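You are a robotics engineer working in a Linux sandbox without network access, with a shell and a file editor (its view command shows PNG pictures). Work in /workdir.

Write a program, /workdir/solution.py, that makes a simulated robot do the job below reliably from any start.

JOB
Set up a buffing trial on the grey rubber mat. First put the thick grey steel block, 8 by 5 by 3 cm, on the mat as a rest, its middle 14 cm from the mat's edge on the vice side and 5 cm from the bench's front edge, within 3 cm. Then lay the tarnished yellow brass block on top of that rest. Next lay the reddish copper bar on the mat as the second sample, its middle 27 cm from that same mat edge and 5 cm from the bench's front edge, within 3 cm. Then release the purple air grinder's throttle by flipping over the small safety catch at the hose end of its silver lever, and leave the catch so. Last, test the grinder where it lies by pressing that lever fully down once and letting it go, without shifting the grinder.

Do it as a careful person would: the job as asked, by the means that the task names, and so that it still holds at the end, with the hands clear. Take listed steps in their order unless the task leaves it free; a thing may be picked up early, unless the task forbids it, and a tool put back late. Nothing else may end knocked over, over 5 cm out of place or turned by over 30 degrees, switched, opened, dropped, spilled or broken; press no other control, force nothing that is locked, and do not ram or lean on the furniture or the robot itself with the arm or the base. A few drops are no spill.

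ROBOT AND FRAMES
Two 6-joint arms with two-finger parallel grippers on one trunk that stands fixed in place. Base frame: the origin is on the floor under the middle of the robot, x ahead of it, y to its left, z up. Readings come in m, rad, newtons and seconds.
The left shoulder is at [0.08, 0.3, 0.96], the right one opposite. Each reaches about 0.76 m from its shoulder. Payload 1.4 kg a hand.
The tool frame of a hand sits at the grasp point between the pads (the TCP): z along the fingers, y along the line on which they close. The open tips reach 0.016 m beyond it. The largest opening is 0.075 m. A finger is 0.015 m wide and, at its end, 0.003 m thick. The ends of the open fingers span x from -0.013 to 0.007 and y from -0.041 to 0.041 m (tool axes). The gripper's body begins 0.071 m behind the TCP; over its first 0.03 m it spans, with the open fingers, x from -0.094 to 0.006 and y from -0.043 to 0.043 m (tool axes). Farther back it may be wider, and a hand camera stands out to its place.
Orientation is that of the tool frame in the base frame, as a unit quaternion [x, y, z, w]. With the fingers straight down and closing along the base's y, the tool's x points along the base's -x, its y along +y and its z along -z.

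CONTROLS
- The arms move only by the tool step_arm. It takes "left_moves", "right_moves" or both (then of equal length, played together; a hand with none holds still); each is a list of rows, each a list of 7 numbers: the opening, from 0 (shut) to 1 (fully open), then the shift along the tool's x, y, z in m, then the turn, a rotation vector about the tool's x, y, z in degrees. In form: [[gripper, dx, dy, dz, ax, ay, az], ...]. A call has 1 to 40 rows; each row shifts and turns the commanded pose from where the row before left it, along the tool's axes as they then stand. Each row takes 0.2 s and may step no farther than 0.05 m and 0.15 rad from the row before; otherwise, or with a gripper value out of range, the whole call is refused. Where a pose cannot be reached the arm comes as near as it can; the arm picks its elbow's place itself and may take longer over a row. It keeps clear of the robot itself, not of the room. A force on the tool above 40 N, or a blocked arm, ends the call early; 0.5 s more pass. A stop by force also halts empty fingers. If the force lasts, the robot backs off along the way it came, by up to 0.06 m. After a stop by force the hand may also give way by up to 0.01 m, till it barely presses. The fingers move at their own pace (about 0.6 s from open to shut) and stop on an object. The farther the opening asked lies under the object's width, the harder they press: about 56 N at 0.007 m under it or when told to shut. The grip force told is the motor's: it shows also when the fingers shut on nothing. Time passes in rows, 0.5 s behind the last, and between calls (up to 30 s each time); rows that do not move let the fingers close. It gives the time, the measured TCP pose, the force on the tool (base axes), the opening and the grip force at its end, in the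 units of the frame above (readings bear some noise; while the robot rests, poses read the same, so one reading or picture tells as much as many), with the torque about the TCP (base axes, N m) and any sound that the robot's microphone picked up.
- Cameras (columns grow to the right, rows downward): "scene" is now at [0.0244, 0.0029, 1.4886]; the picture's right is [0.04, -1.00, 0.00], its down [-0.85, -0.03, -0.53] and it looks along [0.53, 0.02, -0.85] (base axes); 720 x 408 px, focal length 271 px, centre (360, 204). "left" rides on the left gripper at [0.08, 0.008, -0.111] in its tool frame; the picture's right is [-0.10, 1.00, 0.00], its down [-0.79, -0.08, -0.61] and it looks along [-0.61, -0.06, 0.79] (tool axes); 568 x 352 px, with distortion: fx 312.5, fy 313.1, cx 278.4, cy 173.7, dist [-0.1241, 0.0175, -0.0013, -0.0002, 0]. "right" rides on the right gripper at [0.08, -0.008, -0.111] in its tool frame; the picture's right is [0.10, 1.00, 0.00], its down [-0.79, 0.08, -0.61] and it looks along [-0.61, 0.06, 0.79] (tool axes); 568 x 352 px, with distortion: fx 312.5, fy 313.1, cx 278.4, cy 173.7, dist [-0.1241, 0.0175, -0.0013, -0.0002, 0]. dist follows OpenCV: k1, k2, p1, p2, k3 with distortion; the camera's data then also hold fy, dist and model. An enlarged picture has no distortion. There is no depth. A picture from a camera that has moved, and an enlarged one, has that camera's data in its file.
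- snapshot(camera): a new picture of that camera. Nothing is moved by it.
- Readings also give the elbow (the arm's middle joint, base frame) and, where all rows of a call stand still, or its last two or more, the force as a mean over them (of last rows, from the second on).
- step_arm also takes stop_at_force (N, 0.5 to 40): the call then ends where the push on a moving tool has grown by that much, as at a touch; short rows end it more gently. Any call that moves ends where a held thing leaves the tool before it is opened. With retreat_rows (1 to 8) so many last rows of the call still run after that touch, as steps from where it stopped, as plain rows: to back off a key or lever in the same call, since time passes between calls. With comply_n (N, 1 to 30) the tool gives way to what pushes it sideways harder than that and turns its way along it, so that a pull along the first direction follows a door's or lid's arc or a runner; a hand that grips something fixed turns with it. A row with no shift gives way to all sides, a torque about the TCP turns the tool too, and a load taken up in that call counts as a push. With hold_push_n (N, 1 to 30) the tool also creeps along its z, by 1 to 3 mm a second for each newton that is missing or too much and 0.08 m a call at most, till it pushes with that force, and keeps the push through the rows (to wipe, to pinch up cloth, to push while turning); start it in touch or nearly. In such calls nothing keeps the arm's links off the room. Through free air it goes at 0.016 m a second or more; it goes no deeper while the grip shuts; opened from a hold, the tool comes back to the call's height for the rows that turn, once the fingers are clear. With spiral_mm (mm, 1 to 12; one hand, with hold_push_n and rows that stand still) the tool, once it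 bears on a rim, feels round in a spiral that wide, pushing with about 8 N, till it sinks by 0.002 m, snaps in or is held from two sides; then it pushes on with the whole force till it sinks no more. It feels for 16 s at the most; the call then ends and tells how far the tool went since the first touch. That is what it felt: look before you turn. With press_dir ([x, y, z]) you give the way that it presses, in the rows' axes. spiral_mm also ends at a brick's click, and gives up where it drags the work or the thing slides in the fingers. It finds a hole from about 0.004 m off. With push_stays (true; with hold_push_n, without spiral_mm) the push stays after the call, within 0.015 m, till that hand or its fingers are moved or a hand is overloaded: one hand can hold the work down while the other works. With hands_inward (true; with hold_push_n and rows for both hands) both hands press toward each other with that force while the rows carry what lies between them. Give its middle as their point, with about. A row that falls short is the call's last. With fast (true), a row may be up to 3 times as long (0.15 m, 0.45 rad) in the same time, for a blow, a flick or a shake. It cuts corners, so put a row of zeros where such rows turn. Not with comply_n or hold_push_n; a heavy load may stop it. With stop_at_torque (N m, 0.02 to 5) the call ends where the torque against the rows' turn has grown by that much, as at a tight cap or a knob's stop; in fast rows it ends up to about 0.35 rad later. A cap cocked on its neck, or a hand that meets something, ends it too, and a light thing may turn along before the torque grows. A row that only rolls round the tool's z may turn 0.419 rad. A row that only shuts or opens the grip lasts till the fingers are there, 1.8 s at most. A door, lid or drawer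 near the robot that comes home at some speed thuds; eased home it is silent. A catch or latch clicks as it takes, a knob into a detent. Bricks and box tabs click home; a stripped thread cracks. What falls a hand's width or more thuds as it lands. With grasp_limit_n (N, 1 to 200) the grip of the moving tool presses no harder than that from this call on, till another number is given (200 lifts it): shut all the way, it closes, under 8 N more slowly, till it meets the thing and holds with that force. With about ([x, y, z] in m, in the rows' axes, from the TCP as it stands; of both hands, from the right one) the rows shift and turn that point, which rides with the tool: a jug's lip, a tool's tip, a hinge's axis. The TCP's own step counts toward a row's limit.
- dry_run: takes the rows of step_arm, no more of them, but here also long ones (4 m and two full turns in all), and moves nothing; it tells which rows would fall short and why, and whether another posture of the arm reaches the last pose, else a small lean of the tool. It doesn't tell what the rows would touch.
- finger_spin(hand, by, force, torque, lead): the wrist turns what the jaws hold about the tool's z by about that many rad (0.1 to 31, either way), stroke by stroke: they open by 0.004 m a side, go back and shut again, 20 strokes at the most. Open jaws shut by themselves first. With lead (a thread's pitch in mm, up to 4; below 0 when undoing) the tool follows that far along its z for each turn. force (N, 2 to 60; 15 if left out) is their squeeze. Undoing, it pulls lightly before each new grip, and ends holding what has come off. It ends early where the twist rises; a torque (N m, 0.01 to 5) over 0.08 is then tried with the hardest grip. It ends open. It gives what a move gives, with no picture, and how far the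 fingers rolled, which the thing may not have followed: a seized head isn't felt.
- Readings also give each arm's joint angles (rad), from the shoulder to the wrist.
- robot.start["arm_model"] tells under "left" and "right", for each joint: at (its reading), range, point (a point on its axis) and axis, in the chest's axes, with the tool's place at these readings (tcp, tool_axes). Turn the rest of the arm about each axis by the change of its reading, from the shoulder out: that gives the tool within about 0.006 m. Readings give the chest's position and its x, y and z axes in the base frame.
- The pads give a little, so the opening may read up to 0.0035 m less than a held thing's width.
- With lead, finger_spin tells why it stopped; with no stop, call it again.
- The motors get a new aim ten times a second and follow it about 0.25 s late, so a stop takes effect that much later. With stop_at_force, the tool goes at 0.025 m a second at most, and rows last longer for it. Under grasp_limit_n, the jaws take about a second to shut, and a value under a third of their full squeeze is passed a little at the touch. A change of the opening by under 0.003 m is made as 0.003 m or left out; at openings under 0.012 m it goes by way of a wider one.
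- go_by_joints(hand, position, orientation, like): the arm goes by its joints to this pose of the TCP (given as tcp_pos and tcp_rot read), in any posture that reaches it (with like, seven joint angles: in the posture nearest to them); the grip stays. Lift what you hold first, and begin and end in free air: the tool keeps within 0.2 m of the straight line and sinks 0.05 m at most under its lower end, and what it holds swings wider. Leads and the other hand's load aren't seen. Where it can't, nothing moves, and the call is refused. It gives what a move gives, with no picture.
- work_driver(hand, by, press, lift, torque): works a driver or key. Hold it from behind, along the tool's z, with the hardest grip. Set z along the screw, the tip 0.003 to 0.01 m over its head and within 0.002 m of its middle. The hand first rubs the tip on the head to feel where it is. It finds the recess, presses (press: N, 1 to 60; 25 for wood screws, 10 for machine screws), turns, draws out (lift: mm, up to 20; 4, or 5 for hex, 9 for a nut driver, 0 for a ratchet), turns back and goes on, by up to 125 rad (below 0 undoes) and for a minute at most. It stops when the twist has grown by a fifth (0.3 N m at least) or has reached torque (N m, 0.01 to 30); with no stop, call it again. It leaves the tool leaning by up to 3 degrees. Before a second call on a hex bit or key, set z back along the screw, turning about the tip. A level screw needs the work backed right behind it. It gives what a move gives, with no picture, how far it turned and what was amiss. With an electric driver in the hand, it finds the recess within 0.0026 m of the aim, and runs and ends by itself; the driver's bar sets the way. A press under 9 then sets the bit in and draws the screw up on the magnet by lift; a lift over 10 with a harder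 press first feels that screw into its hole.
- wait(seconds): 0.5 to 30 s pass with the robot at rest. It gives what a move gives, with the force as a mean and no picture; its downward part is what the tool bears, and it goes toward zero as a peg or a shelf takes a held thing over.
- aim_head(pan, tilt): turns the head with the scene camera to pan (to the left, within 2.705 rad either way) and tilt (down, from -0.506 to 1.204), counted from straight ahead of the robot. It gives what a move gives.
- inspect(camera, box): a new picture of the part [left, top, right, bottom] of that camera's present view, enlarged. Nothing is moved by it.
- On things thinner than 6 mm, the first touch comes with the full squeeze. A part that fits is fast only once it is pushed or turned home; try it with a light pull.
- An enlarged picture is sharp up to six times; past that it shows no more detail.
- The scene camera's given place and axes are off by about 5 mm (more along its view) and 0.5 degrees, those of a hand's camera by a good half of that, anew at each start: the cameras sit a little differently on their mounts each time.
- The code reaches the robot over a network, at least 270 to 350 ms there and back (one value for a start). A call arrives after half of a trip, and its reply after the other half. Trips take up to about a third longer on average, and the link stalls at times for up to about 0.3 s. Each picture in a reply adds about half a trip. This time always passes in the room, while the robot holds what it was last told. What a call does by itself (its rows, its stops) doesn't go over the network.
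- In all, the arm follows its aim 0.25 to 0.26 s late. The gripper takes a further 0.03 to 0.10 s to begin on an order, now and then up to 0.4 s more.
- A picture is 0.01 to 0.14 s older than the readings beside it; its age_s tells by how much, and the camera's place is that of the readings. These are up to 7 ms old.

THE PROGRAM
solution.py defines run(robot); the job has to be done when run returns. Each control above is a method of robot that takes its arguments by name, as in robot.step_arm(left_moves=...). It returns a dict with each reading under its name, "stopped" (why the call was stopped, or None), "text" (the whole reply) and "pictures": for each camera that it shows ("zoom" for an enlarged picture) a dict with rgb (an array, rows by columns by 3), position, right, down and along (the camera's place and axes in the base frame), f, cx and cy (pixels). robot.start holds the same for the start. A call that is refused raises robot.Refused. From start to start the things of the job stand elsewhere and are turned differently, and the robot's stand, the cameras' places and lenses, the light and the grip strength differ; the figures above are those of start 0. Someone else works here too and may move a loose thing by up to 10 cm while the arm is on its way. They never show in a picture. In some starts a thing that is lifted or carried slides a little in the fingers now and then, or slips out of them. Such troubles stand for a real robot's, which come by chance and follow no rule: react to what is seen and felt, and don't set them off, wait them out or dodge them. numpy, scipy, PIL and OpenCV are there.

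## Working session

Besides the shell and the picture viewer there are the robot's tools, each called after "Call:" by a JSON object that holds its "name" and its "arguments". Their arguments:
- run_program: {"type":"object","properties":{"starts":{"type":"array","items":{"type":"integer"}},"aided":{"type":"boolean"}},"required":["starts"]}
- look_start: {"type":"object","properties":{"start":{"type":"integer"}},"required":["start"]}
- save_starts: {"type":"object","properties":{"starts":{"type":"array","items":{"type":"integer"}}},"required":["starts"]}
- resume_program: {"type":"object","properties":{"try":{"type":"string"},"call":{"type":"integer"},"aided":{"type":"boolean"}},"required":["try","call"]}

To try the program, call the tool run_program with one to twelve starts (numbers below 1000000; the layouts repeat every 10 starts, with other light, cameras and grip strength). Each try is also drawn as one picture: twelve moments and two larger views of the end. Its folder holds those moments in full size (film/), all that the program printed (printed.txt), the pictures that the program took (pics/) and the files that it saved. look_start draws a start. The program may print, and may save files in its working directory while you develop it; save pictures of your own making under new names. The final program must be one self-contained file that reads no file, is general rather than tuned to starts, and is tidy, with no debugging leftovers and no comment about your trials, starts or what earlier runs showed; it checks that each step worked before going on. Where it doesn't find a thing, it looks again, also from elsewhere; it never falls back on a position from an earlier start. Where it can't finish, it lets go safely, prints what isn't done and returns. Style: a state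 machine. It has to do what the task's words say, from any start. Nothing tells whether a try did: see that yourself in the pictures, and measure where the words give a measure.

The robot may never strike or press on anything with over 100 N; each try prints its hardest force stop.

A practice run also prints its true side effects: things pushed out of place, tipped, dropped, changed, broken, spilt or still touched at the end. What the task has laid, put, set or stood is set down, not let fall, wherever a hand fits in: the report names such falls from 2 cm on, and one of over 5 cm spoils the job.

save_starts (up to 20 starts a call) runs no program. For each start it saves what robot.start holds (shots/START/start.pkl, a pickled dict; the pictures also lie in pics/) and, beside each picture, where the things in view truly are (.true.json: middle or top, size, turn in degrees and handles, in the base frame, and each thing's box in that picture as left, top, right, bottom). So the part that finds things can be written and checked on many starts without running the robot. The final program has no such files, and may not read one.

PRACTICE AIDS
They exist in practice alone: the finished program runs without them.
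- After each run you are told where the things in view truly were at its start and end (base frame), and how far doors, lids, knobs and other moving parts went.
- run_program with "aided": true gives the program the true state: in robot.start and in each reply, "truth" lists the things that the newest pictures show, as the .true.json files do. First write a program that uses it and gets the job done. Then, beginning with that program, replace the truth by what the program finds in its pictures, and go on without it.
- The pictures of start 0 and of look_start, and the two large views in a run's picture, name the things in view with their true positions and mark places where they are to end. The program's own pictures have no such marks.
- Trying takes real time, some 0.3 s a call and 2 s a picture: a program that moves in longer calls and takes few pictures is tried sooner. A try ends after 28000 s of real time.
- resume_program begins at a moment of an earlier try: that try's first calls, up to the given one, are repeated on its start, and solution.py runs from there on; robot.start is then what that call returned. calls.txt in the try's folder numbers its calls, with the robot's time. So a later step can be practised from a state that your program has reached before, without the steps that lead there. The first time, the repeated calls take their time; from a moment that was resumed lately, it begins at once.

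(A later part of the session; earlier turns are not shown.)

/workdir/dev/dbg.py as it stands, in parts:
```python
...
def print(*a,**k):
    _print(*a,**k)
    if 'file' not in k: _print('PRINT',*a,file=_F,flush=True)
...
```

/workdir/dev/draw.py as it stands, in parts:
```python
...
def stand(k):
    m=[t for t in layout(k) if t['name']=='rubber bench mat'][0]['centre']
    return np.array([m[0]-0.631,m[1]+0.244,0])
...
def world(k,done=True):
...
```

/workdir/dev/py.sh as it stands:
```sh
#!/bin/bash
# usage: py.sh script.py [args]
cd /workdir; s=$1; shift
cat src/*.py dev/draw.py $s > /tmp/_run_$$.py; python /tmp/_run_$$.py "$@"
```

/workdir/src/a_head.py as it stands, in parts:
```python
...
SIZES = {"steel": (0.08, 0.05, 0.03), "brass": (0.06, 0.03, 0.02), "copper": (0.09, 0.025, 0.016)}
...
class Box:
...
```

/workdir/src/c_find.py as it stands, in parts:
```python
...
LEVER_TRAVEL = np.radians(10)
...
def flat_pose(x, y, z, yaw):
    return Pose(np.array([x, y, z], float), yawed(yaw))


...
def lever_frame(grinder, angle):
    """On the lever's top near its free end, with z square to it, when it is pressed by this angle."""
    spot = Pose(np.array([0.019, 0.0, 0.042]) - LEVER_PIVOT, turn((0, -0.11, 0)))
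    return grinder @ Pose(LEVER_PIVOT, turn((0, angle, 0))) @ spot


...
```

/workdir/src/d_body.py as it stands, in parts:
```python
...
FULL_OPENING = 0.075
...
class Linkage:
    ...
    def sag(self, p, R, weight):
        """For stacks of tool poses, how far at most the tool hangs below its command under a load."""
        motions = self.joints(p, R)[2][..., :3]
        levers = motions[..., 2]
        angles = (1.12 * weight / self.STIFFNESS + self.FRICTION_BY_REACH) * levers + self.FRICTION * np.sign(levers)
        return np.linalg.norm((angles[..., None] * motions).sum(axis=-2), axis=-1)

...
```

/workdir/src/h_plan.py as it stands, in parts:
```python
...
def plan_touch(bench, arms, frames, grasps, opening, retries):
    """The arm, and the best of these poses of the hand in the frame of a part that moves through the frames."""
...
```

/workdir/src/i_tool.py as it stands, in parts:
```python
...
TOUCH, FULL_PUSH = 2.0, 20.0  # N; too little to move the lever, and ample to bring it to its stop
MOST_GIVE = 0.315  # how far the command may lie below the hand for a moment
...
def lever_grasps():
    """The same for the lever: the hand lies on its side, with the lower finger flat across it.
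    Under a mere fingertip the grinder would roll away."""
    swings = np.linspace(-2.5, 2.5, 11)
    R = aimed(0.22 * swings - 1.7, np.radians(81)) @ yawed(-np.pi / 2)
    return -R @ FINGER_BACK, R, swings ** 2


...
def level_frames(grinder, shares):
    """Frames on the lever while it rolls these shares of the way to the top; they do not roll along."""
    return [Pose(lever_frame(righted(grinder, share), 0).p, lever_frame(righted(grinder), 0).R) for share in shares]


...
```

```bash
cd /workdir; cat > /tmp/t16.py <<'E'
for k in (0,1,2,5):
    b,arms=world(k,False); g=b.grinder; o=stand(k)
    b.pieces={'steel':Box(flat_pose(.45+o[0],-.025+o[1],.903,np.radians(-75)),np.array(SIZES['steel'])),'brass':Box(flat_pose(.45+o[0],-.025+o[1],.928,np.radians(-75)),np.array(SIZES['brass'])),'copper':Box(flat_pose(.45+o[0],-.155+o[1],.896,np.radians(-70)),np.array(SIZES['copper']))}
    arm,grasp=plan_touch(b,arms,level_frames(g,[0])+[lever_frame(g,LEVER_TRAVEL)],lever_grasps(),FULL_OPENING,0)
    hand,tried=lever_frame(g,LEVER_TRAVEL)@grasp,np.array([0,FULL_PUSH])
    print(k,arm.side,np.interp(MOST_GIVE,[arm.linkage.sag(hand.p,hand.R,f) for f in tried],tried))
E
dev/py.sh /tmp/t16.py; grep -h "^MATCH" runs/05[89]_*/log.txt | awk '{print $5}' | sort -n | head -12 | tr '\n' ' '; echo; grep -c "" /dev/null; for d in runs/05[89]_*; do grep "^REFIND" $d/log.txt | sed 's/.*float64(//; s/))//' | sort -n | head -1; done | tr '\n' ' '
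```

```text
0 left 20.0
1 left 20.0
2 left 20.0
5 left 17.982235131009045
0.48 0.65 0.65 0.67 0.73 0.74 0.75 0.75 0.76 0.76 0.77 0.79 
0
0.88 0.77 0.65 0.86 0.73 0.59 0.69 0.56 0.9 REFIND brass None 0.88 0.74 0.64 0.9 0.86 0.89 0.76 0.73 0.9 0.89 
```

```bash
cd /workdir && ls src dev && cat src/*.py > solution.py && python -m py_compile solution.py && wc solution.py && awk 'length>120' solution.py | wc -l
```

```text
dev:
base.py
build.sh
dbg.py
draw.py
fails.pkl
final_v1.py
kin.py
lg.sh
lib.py
mont.py
overviews.pkl
pics.py
py.sh
resume.py
show.py
sum.sh
t_err.py
t_moved.py
t_plan.py
t_sim.py
trace.py
util.py
zooms.pkl
ztrue.pkl

src:
a_head.py
b_view.py
c_find.py
d_body.py
e_arm.py
f_bench.py
g_sight.py
h_plan.py
i_tool.py
j_job.py
  2215  12659 105977 solution.py
0
```

```bash
cd /workdir && cat src/a_head.py src/j_job.py
```

```text
"""Sets up a buffing trial: steel rest, brass block, copper bar, safety catch, throttle test.

The head camera finds the things on the bench. Before each contact, the hand's own camera is
matched to them, which tells how far the hand truly is from its readings.
"""
import itertools
import re
from dataclasses import dataclass, field, replace

import cv2
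import numpy as np
from scipy import ndimage
from scipy.optimize import least_squares
from scipy.sparse.csgraph import dijkstra
from scipy.spatial.transform import Rotation

BENCH_Z = 0.88
MAT_Z = BENCH_Z + 0.008
UP = np.array([0.0, 0.0, 1.0])
SIZES = {"steel": (0.08, 0.05, 0.03), "brass": (0.06, 0.03, 0.02), "copper": (0.09, 0.025, 0.016)}
WEIGHTS = {"steel": 9.24, "brass": 3.0, "copper": 3.14}  # N


# ---------------------------------------------------------------- geometry

def turn(vector):
    """Rotation matrix of a rotation vector (rad); a stack of vectors gives a stack."""
    return Rotation.from_rotvec(vector).as_matrix()


def turn_vector(matrix):
    return Rotation.from_matrix(matrix).as_rotvec()


def yawed(angle):
    return turn(np.multiply.outer(angle, UP))


def unit(vector):
    return vector / np.linalg.norm(vector, axis=-1, keepdims=True)


def wrap(angle, period=2 * np.pi):
    return (angle + period / 2) % period - period / 2


@dataclass
class Pose:
    """A place and its axes (the columns of R)."""
    p: np.ndarray
    R: np.ndarray

    def __matmul__(self, other):
        return Pose(self.p + self.R @ other.p, self.R @ other.R)

    def inverse(self):
        return Pose(-self.R.T @ self.p, self.R.T)

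    def to_world(self, points):
        return np.asarray(points) @ self.R.T + self.p

    def to_local(self, points):
        return (np.asarray(points) - self.p) @ self.R

    def moved(self, shift):
        return Pose(self.p + shift, self.R)

    def nudged(self, step, about):
        """Shifted by step[:3] and turned by step[3:] about a point, in the world's axes."""
        spin = cv2.Rodrigues(np.asarray(step[3:], float))[0]
        return Pose(about + spin @ (self.p - about) + step[:3], spin @ self.R)

    def step_to(self, other):
        """The nudge about its own place that makes this pose the other."""
        return np.r_[other.p - self.p, turn_vector(other.R @ self.R.T)]

    @property
    def yaw(self):
        return np.arctan2(self.R[1, 0], self.R[0, 0])


@dataclass
class Box:
    pose: Pose
    size: np.ndarray

    SIGNS = np.array(list(itertools.product((-1, 1), repeat=3)))

    @property
    def top(self):
        return self.pose.p[2] + self.size[2] / 2

    @property
    def bottom(self):
        return self.pose.p[2] - self.size[2] / 2

    def corners(self):
        return self.pose.to_world(self.SIGNS * self.size / 2)

    def distance(self, points):
        over = np.abs(self.pose.to_local(points)) - self.size / 2
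        return np.linalg.norm(np.maximum(over, 0), axis=-1) + np.minimum(over.max(axis=-1), 0)

    def edges(self, eye):
        """The edges seen from eye, and for each how far it can be trusted."""
        half = self.size / 2
        local_eye = self.pose.to_local(eye)
        found, weights = [], []
        for along in range(3):
            a, b = (along + 1) % 3, (along + 2) % 3
            for sa, sb in itertools.product((-1, 1), repeat=2):
                facing = int(sa * local_eye[a] > half[a]) + int(sb * local_eye[b] > half[b])
                if facing:
                    ends = np.zeros((2, 3))
                    ends[:, along] = -0.88 * half[along], 0.88 * half[along]
                    ends[:, a], ends[:, b] = sa * (half[a] - 0.0003), sb * (half[b] - 0.0003)
                    found.append(self.pose.to_world(ends))
                    weights.append(1.0 if facing == 1 else 0.35)
        return np.array(found), np.array(weights)



# ---------------------------------------------------------------- the job

class Job:
    """The state machine: each state is a method that returns the next state, or None at the end."""

    ROUNDS = 30  # of looking, choosing and acting; five will do if all goes well
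    SETBACKS = 5  # within one round
    SPOTS = (0.18, 0.03, -0.12, -0.27)  # along the bench, where a hand looks for what is missing

    def __init__(self, robot):
        self.head = Head(robot)
        self.arms = [Arm(robot, side) for side in ("left", "right")]
        self.arm = None  # the arm that is out over the bench
        self.spots = itertools.cycle(self.SPOTS)
        self.lookout = None
        self.bench = None
        self.move = None
        self.load = None  # the held piece, in the tool frame
        self.fallen = None  # a piece that slipped out is laid anew, wherever it has landed
        self.grasp = None  # the hand's pose in the frame of the catch or the lever
        self.tested = False
        self.searches = []  # the states still to be tried if something is missing
        self.rounds = self.setbacks = 0
        self.step, self.retries = None, 0

    def run(self):
        state = self.begin
        while state:
            try:
                state = state()
            except Exception as trouble:  # whatever it is, the hand has to let go and get clear
                print(f"{state.__name__}: {trouble}")
                self.setbacks += 1
                self.retries += 1
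                state = self.recover if self.setbacks <= self.SETBACKS else None
        undone = self.undone()
        print("Not done: " + ", ".join(undone) if undone else "All done.")

    def undone(self):
        """The steps that are still open, in their order."""
        bench = self.bench
        steps = {name: bench and bench.in_place(name) and name != self.fallen for name in SIZES}
        steps["catch"] = bench and bench.lean is not None and bench.lean > CATCH_FLIPPED - 0.17
        steps["lever"] = self.tested
        return [name for name, done in steps.items() if not done]

    # -- states: looking and choosing

    def begin(self):
        for arm in self.arms:
            arm.withdraw()
            arm.set_opening(FULL_OPENING)
            calibrate_mount(arm)
        return self.survey

    def survey(self):
        self.bench = self.bench or self.head.find_bench()
        self.head.survey(self.bench)
        return self.choose

    def choose(self):
        undone, missing = self.undone(), self.bench.missing()
        self.rounds, self.setbacks, self.fallen = self.rounds + 1, 0, None
        if not undone or self.rounds > self.ROUNDS:
            return None
        if self.step != undone[0] or not missing:
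            self.searches = [self.turn_head] + [self.scout] * len(self.SPOTS) + [self.turn_head]
        if self.step != undone[0]:
            self.step, self.retries = undone[0], 0
        if missing and self.searches:
            return self.searches.pop(0)
        if self.step in missing or "grinder" in missing:
            print("Not found: " + ", ".join(missing))
            return None
        if self.step not in SIZES:
            return self.pinch if self.step == "catch" else self.touch
        pieces = self.bench.pieces
        if self.step == "steel" and self.bench.stacked("brass"):
            self.plan(self.arms, ["brass"])
        else:
            self.plan(self.arms, [name for name in undone
                                  if name in pieces and gap_between(pieces[name], [pieces[self.step]]) < 0.05])
        return self.reach

    def scout(self):
        """Looks for what is missing with a hand's camera, at another spot each time."""
        spot = self.bench.edge.to_world((0.06, next(self.spots), 0.05))
        self.arm = min(self.arms, key=lambda arm: np.linalg.norm(spot - arm.linkage.base))
        self.look_out(spot, aimed(np.arctan2(*(spot - self.arm.linkage.base)[1::-1]), 0.3))
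        view = self.sight(spot)
        self.park()
        if "grinder" in self.bench.missing():
            self.head.find_grinder(self.bench, view)
        if self.bench.grinder:
            self.bench.note_missing(view, spot)
        return self.choose

    def turn_head(self):
        former = self.bench
        self.bench = self.head.find_bench()
        self.bench.pieces, self.bench.lean = former.pieces, former.lean
        return self.survey

    # -- states: moving a piece

    def reach(self):
        arm, name = self.arm, self.move.name
        self.look_out(self.move.source.pose.p, self.pick_pose().R)
        self.sight_piece(name)
        self.plan([arm], [name])
        arm.set_opening(self.move.grip.opening(self.move.source.size))
        self.travel(standing_off(self.pick_pose()))
        self.sight_piece(name)
        return self.grip

    def grip(self):
        move, arm = self.move, self.arm
        arm.approach(self.pick_pose())
        if isinstance(move.grip, Hook):
            return self.drag
        self.load = move.grip.load(self.bench, self.bench.pieces[move.name])
        arm.set_opening(0.0)
        self.check_hold()
        return self.drag if move.dragged else self.lift

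    def drag(self):
        arm, move = self.arm, self.move
        goal = arm.pose.moved(move.target.pose.p - move.source.pose.p)
        for gain in (1.0, 0.8):
            arm.close_in(goal, gain, 0.004)
        arm.relax([arm.reading])
        self.bench.pieces[move.name] = move.target
        self.retries += 1
        return self.let_go if self.load else self.clear

    def lift(self):
        move, arm = self.move, self.arm
        move.source, move.grip = move.grip.squared(self.bench.pieces[move.name]), move.grip.square()
        level = move.source.pose @ self.load.pose.inverse()
        arm.lift(level, LIFT, WEIGHTS[move.name])
        arm.settle(level.moved(LIFT * UP), 0.006)
        self.check_hold()
        return self.carry

    def carry(self):
        move, arm = self.move, self.arm
        self.travel(standing_off(self.put_pose().moved(LIFT * UP), 0.04))
        self.check_hold()
        view = hand_view(arm)
        self.load = refind_load(arm, view, self.load)
        view.hide(arm.pose.to_world(self.load.corners()), 6)
        if match_hand(arm, view, self.bench, move.target.pose.p, (move.name,)) and move.target.bottom > MAT_Z + 0.01:
            shift = self.refind(view, "steel")
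            move.target = Box(move.target.pose.moved(shift * (1, 1, 0)), move.target.size)
        return self.lay

    def lay(self):
        arm, contact = self.arm, self.put_pose()
        arm.sink(contact, (LIFT, 0.02))
        self.check_hold()
        arm.relax(arm.aims_toward(contact.moved(-0.002 * UP), 1.0, 0.004))
        if arm.pose.p[2] < contact.p[2] - 0.008:
            arm.lower()
        self.bench.pieces[self.move.name] = self.move.target
        return self.let_go

    def let_go(self):
        opening, self.load = self.move.grip.opening(self.load.size), None
        self.arm.set_opening(opening)
        return self.clear

    # -- states: the grinder

    def pinch(self):
        grinder, lean = self.bench.grinder, max(self.bench.lean, CATCH_LOCKED + 0.07)
        frames = [catch_frame(grinder, angle) for angle in np.linspace(lean, CATCH_FLIPPED, 3)]
        opening = np.interp(lean, (0.1, 0.6), (0.02, 0.01))
        self.arm, self.grasp = plan_touch(self.bench, self.arms, frames, catch_grasps(), opening, self.retries)
        contact = frames[0] @ self.grasp
        self.come_over(contact, opening, 0.02 * frames[0].R[:, 2])
        self.arm.close_in(contact)
        self.steer_to(contact)
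        self.arm.set_opening(0.0)
        if not 0.0005 < self.arm.width < 0.006:
            self.arm.set_opening(opening)
            raise Setback("the catch is not between the fingertips")
        self.bench.lean = lean
        return self.flip

    def flip(self):
        grinder, lean = self.bench.grinder, self.bench.lean
        try:
            lean = twist_catch(self.arm, grinder, catch_frame(grinder, lean) @ self.grasp, lean)
            self.bench.lean = CATCH_FLIPPED if self.arm.clicked else None
        finally:
            leave_catch(self.arm, grinder, lean)
        return self.clear

    def touch(self):
        grinder = self.bench.grinder
        frames = level_frames(grinder, [0]) + [lever_frame(righted(grinder), LEVER_TRAVEL)]
        self.arm, self.grasp = plan_touch(self.bench, self.arms, frames, lever_grasps(), FULL_OPENING, self.retries)
        contact = frames[0] @ self.grasp
        self.come_over(contact, FULL_OPENING, 0.015 * UP)
        self.arm.close_in(contact, step=0.004)
        return self.press

    def press(self):
        arm = self.arm
        try:
            stroke_lever(arm, feel_lever(arm, self.bench.grinder, self.grasp), self.grasp)
        finally:
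            self.tested = arm.clicked
            arm.relax(arm.aims_toward(arm.pose.moved(0.07 * UP), 1.0, 0.018))
        if not self.tested:
            raise Setback("the lever did not click")
        return self.clear

    # -- states: getting clear

    def clear(self):
        self.park()
        return self.survey

    def recover(self):
        """What is still held is taken back to where it lay, or failing that lowered where it is."""
        if not self.arm:
            return self.survey
        if self.load and self.holds():
            if self.arm.push.any() and self.move.target is not self.move.source:
                self.move.target = self.move.source
                return self.carry
            self.arm.relax()
            self.arm.lower()
            return self.let_go
        self.arm.relax()
        if not self.load:
            return self.clear
        self.fallen = self.move.name
        return self.let_go

    # -- shared by the states

    def plan(self, takers, names):
        """Takes the first of these pieces that can be moved; out of its turn, it only goes aside."""
        for name in names:
            move = plan_move(self.bench, self.arms, takers, name, self.retries, name != self.step)
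            if move:
                self.move, self.arm = move, move.grip.arm
                return
        raise Setback(f"no safe way was found to move the {names[0]}")

    def pick_pose(self):
        return self.move.grip.pose(self.bench, self.bench.pieces[self.move.name])

    def put_pose(self):
        move = self.move
        pose = move.grip.pose(self.bench, move.target)
        held = Box(pose @ self.load.pose, self.load.size)
        shift = move.target.pose.p - held.pose.p
        shift[2] = move.target.bottom - held.corners()[:, 2].min()
        return pose.moved(shift)

    def travel(self, goal):
        without = (self.move.name,) if self.load else ()
        self.arm.follow(plan_route(self.arm, self.bench, goal, self.load, without), 0.018 if self.load else 0.03)

    def park(self):
        arm = self.arm
        back = standing_off(arm.pose, 0.05).moved(0.012 * UP)
        if arm.tip[2] < MAT_Z + 0.1 and arm.solve(back.p, back.R)[0] > 0.002:
            arm.follow([back], 0.012)
        try:
            self.travel(arm.parked())
        except Setback:
            self.travel(self.lookout)
            self.travel(arm.parked())
        if not arm.matched:
            arm.calibration = Calibration(arm.linkage)
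        arm.matched, self.arm = False, None

    def look_out(self, focus, axes):
        self.lookout = plan_lookout(self.arm, self.bench, focus, axes, self.retries)
        self.arm.set_opening(FULL_OPENING)
        self.travel(self.lookout)

    def sight(self, focus, view=None):
        view = view or hand_view(self.arm)
        if not match_hand(self.arm, view, self.bench, focus):
            self.arm.matched = False
            raise Setback("the hand's picture does not match the bench")
        return view

    def refind(self, view, name):
        """Takes a piece's place from the hand's picture; gives how far that is from the known one."""
        known = self.bench.pieces[name]
        found = refind_piece(view, self.bench, name, name == "steel" or self.retries > 1)
        if not found or np.linalg.norm(found.pose.p - known.pose.p) > 0.012:
            self.bench.pieces[name] = found or known
            raise Setback(f"the {name} is no longer where it was")
        self.bench.pieces[name] = found
        return found.pose.p - known.pose.p

    def sight_piece(self, name):
        self.refind(self.sight(self.bench.pieces[name].pose.p), name)

    def sight_grinder(self, focus):
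        """Close up, the stack may hide the grinder; then the last sighting has to do."""
        view = hand_view(self.arm)
        if self.arm.matched and self.bench.grinder_support(view)[1] < 0.2:
            return
        if self.bench.grinder_support(self.sight(focus, view))[0] < 0.6:
            raise Setback("the grinder is no longer where it was")

    def come_over(self, contact, opening, rise):
        """Brings the fingertips to hover over a part of the grinder."""
        grinder, arm, hover = self.bench.grinder, self.arm, contact.moved(rise)
        self.look_out(grinder.to_world((-0.03, 0.04, 0)), contact.R)
        self.sight_grinder(grinder.p)
        arm.set_opening(opening)
        self.travel(standing_off(hover, 0.015).moved(0.01 * UP))
        arm.close_in(hover)
        self.sight_grinder(contact.p)
        arm.settle(hover)

    def steer_to(self, goal):
        """Corrects the hand by sight until it is seen to be at the goal."""
        for _ in range(5):
            self.sight_grinder(goal.p)
            if np.linalg.norm(self.arm.pose.p - goal.p) < 0.002:
                return
            self.arm.close_in(goal, 0.8)

    def holds(self):
        return abs(self.arm.width + 0.001 - self.move.grip.width(self.load.size)) < 0.006

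    def check_hold(self):
        if not self.holds():
            raise Setback(f"the {self.move.name} is not in the hand")


def run(robot):
    Job(robot).run()
```

```bash
cd /workdir && python - <<'E'
import ast,re,collections
src=open('solution.py').read()
t=ast.parse(src)
words=collections.Counter(re.findall(r'[A-Za-z_][A-Za-z_0-9]*',src))
for n in ast.walk(t):
    names=[]
    if isinstance(n,(ast.FunctionDef,ast.ClassDef)): names=[n.name]
    elif isinstance(n,ast.Assign):
        for tg in n.targets:
            for x in ast.walk(tg):
                if isinstance(x,ast.Name): names.append(x.id)
                if isinstance(x,ast.Attribute): names.append(x.attr)
    elif isinstance(n,(ast.Import,ast.ImportFrom)): names=[a.asname or a.name for a in n.names]
    for nm in names:
        if words[nm]<2 and not nm.startswith('__'): print('unused',nm,n.lineno)
for n in ast.walk(t):
    if isinstance(n,ast.FunctionDef):
        used=collections.Counter(x.id for x in ast.walk(n) if isinstance(x,ast.Name) and isinstance(x.ctx,ast.Load))
        for a in n.args.args:
            if a.arg not in used and a.arg!='self': print('unused arg',n.name,a.arg)
        for x in ast.walk(n):
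            if isinstance(x,ast.Name) and isinstance(x.ctx,ast.Store) and x.id not in used and x.id!='_': print('unused local',n.name,x.id)
E
grep -n -i -E "truth|open\(|pickle|debug|TODO|start [0-9]|layout|trial" solution.py; python -m pyflakes solution.py 2>&1 | head; grep -c $'\n\n\n\n' solution.py >/dev/null; python - <<'E'
import re
s=open('/workdir/solution.py').read()
print([s[:m.start()].count('\n')+1 for m in re.finditer(r'\n\n\n\n',s)])
E
```

```text
unused arg vice_outline _
unused arg span size
unused arg poses bench
1:"""Sets up a buffing trial: steel rest, brass block, copper bar, safety catch, throttle test.
python3.13: No module named pyflakes
[615, 1869]
```

```bash
cd /workdir && sed -n 608,622p solution.py; echo ......; sed -n 1864,1875p solution.py; grep -n -A6 -E "def (vice_outline|span|poses)\(" solution.py; for f in src/*.py; do echo $f; tail -c 30 $f | xxd | tail -1; head -c 6 $f | xxd; done
```

```text
    best = (0.0, None)
    for x, y in itertools.product(np.arange(-0.012, 0.013, 0.003), np.arange(0.15, 0.7, 0.002)):
        vice = bench.moved(bench.R @ (x, y, 0))
        blue = likeness(sample(view.tones, view.project(vice.to_world(paint))), "blue", grey).mean()
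        if blue > 0.15:
            firm, seen = edge_support(view, vice.to_world(lines), weights)
            best = max(best, (firm * seen * (0.5 + blue), vice), key=lambda entry: entry[0])
    return best[1] if best[0] > 0.3 else None



def find_can(view, bench):
    """Boxes round the tall rag can, found by its flanks and the rims of its foot and lid; none if it does not show."""
    spots = level_grid(bench, np.arange(0.15, 0.45, 0.003), np.arange(-0.3, 0.5, 0.003)).reshape(-1, 3)
    facing = np.arctan2(*(view.pose.p - spots).T[1::-1])
......
    hand, tried = lever_frame(grinder, LEVER_TRAVEL) @ grasp, np.array([0, FULL_PUSH])
    peak = np.interp(MOST_GIVE, [arm.linkage.sag(hand.p, hand.R, force) for force in tried], tried)
    rising = np.linspace(TOUCH, peak, 16)
    forces = np.r_[rising[1:], rising[-2::-1], TOUCH / 2, 0, 0]
    angles = np.interp(forces, (0.2 * peak, 0.6 * peak), (0, LEVER_TRAVEL))
    arm.bear_down([lever_frame(grinder, angle) @ grasp for angle in angles], forces)



# ---------------------------------------------------------------- the job

class Job:
596:def vice_outline(_):
597-    lines = [[(0.005, -0.104, 0.005), (0.18, -0.104, 0.005)], [(0.184, -0.1, 0.005), (0.184, -0.06, 0.005)],
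598-             [(0.08, -0.0455, 0.114), (0.168, -0.0455, 0.114)], [(0.08, 0.0455, 0.114), (0.168, 0.0455, 0.114)],
599-             [(0.171, -0.04, 0.114), (0.171, 0.04, 0.114)], [(-0.062, -0.06, 0.143), (-0.062, 0.06, 0.143)]]
600-    return np.array(lines), np.ones(len(lines))
601-
602-
--
1477:    def span(self, size):
1478-        """The opening at which the fingers just pass the piece."""
1479-        return self.width(size) / np.cos(self.skew) + 0.036 * np.tan(abs(self.skew)) + 0.6 * size[2] * abs(self.lean)
1480-
1481-    def opening(self, size):
1482-        return min(FULL_OPENING, self.span(size) + 2 * self.slack)
1483-
1484:    def poses(self, bench, boxes):
1485-        """Where the tool stands when it holds each of these boxes."""
1486-        size, centres = boxes[0].size, np.array([box.pose.p for box in boxes])
1487-        headings = np.array([box.pose.yaw for box in boxes]) + self.quarter * np.pi / 2
1488-        R = aimed(headings + self.skew, self.tilt, self.lean)
1489-        centres = centres + self.ahead * yawed(headings)[..., 0]
1490-        half = self.opening(size) / 2
--
1516:    def span(self, size):
1517-        return 0.0
1518-
1519:    def poses(self, bench, boxes):
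1520-        size, centres = boxes[0].size, np.array([box.pose.p for box in boxes])
1521-        headings = np.array([box.pose.yaw for box in boxes]) + self.quarter * np.pi / 2
1522-        R = aimed(headings + self.skew, self.tilt)
1523-        tips = centres + yawed(headings) @ (size[self.quarter % 2] / 2, self.beside, size[2] / 2)
1524-        tips += (0.007 + 0.015 * abs(self.skew)) * yawed(headings + self.skew)[..., 0]
1525-        tips += R[..., 2] * min(size[2] - 2 * TIP_GAP, 0.011) / np.cos(self.tilt)
src/a_head.py
src/b_view.py
src/c_find.py
src/d_body.py
src/e_arm.py
src/f_bench.py
src/g_sight.py
src/h_plan.py
src/i_tool.py
src/j_job.pybash: xxd: command not found
bash: xxd: command not found
bash: xxd: command not found
bash: xxd: command not found
bash: xxd: command not found
bash: xxd: command not found
bash: xxd: command not found
bash: xxd: command not found
bash: xxd: command not found
bash: xxd: command not found
bash: xxd: command not found
bash: xxd: command not found
bash: xxd: command not found
bash: xxd: command not found
bash: xxd: command not found
bash: xxd: command not found
bash: xxd: command not found
bash: xxd: command not found
bash: xxd: command not found
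bash: xxd: command not found
```

```bash
cd /workdir && python - <<'E'
import re,glob
fs=sorted(glob.glob('src/*.py'))
for i,f in enumerate(fs):
    s=open(f).read()
    s=re.sub(r'\n{4,}','\n\n\n',s).strip('\n')+'\n'
    if i<len(fs)-1: s+='\n\n'
    open(f,'w').write(s)
E
cat src/*.py > solution.py && python -m py_compile solution.py && python - <<'E'
import re
s=open('/workdir/solution.py').read()
print([s[:m.start()].count('\n')+1 for m in re.finditer(r'\n\n\n\n',s)], len(s.splitlines()))
E
grep -n -B3 -A2 '^# -----' solution.py | head -80; cp solution.py dev/final_v2.py; rm -rf /tmp/src_bak9; cp -r src /tmp/src_bak9
```

```text
[] 2215
21-WEIGHTS = {"steel": 9.24, "brass": 3.0, "copper": 3.14}  # N
22-
23-
24:# ---------------------------------------------------------------- geometry
25-
26-def turn(vector):
--
119-        return np.array(found), np.array(weights)
120-
121-
122:# ---------------------------------------------------------------- pictures
123-
124-class View:
--
264-    return firm / max(seen, 1e-6), seen / max(whole, 1e-6)
265-
266-
267:# ---------------------------------------------------------------- finding things
268-
269-# Colours as (red over green, green over blue) in log steps from the mat's grey, and their spread.
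--
634-    return [Box(Pose(spots[score.argmax()] + UP * size[2] / 2, yawed(k * np.pi / 4)), size) for k in range(4)]
635-
636-
637:# ---------------------------------------------------------------- the robot's body
638-
639-FULL_OPENING = 0.075
--
843-    return None
844-
845-
846:# ---------------------------------------------------------------- moving an arm
847-
848-class Setback(Exception):
--
1041-        self.follow([back, Pose(np.array([*back.p[:2], ahead.p[2]]), ahead.R), self.parked(0.5), self.parked()])
1042-
1043-
1044:# ---------------------------------------------------------------- the bench and the head camera
1045-
1046-GOALS = {"steel": (0.05, -0.14), "copper": (0.05, -0.27)}
--
1305-                bench.pieces[name] = box
1306-
1307-
1308:# ---------------------------------------------------------------- the hand cameras
1309-
1310-def finger_outline(opening):
--
1441-    return box if firm > 0.6 else load
1442-
1443-
1444:# ---------------------------------------------------------------- planning
1445-
1446-TILTS = np.radians([15, 22, 29, 35, 40, 45, 49, 53])
--
1796-    raise Setback(f"no clear way was found for the {arm.side} hand")
1797-
1798-
1799:# ---------------------------------------------------------------- working the grinder
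1800-
1801-CATCH_HOLD = np.array([0.0, -0.002, 0.013])  # where the fingertips go, in the catch's frame
--
1870-    arm.bear_down([lever_frame(grinder, angle) @ grasp for angle in angles], forces)
1871-
1872-
1873:# ---------------------------------------------------------------- the job
1874-
1875-class Job:
```

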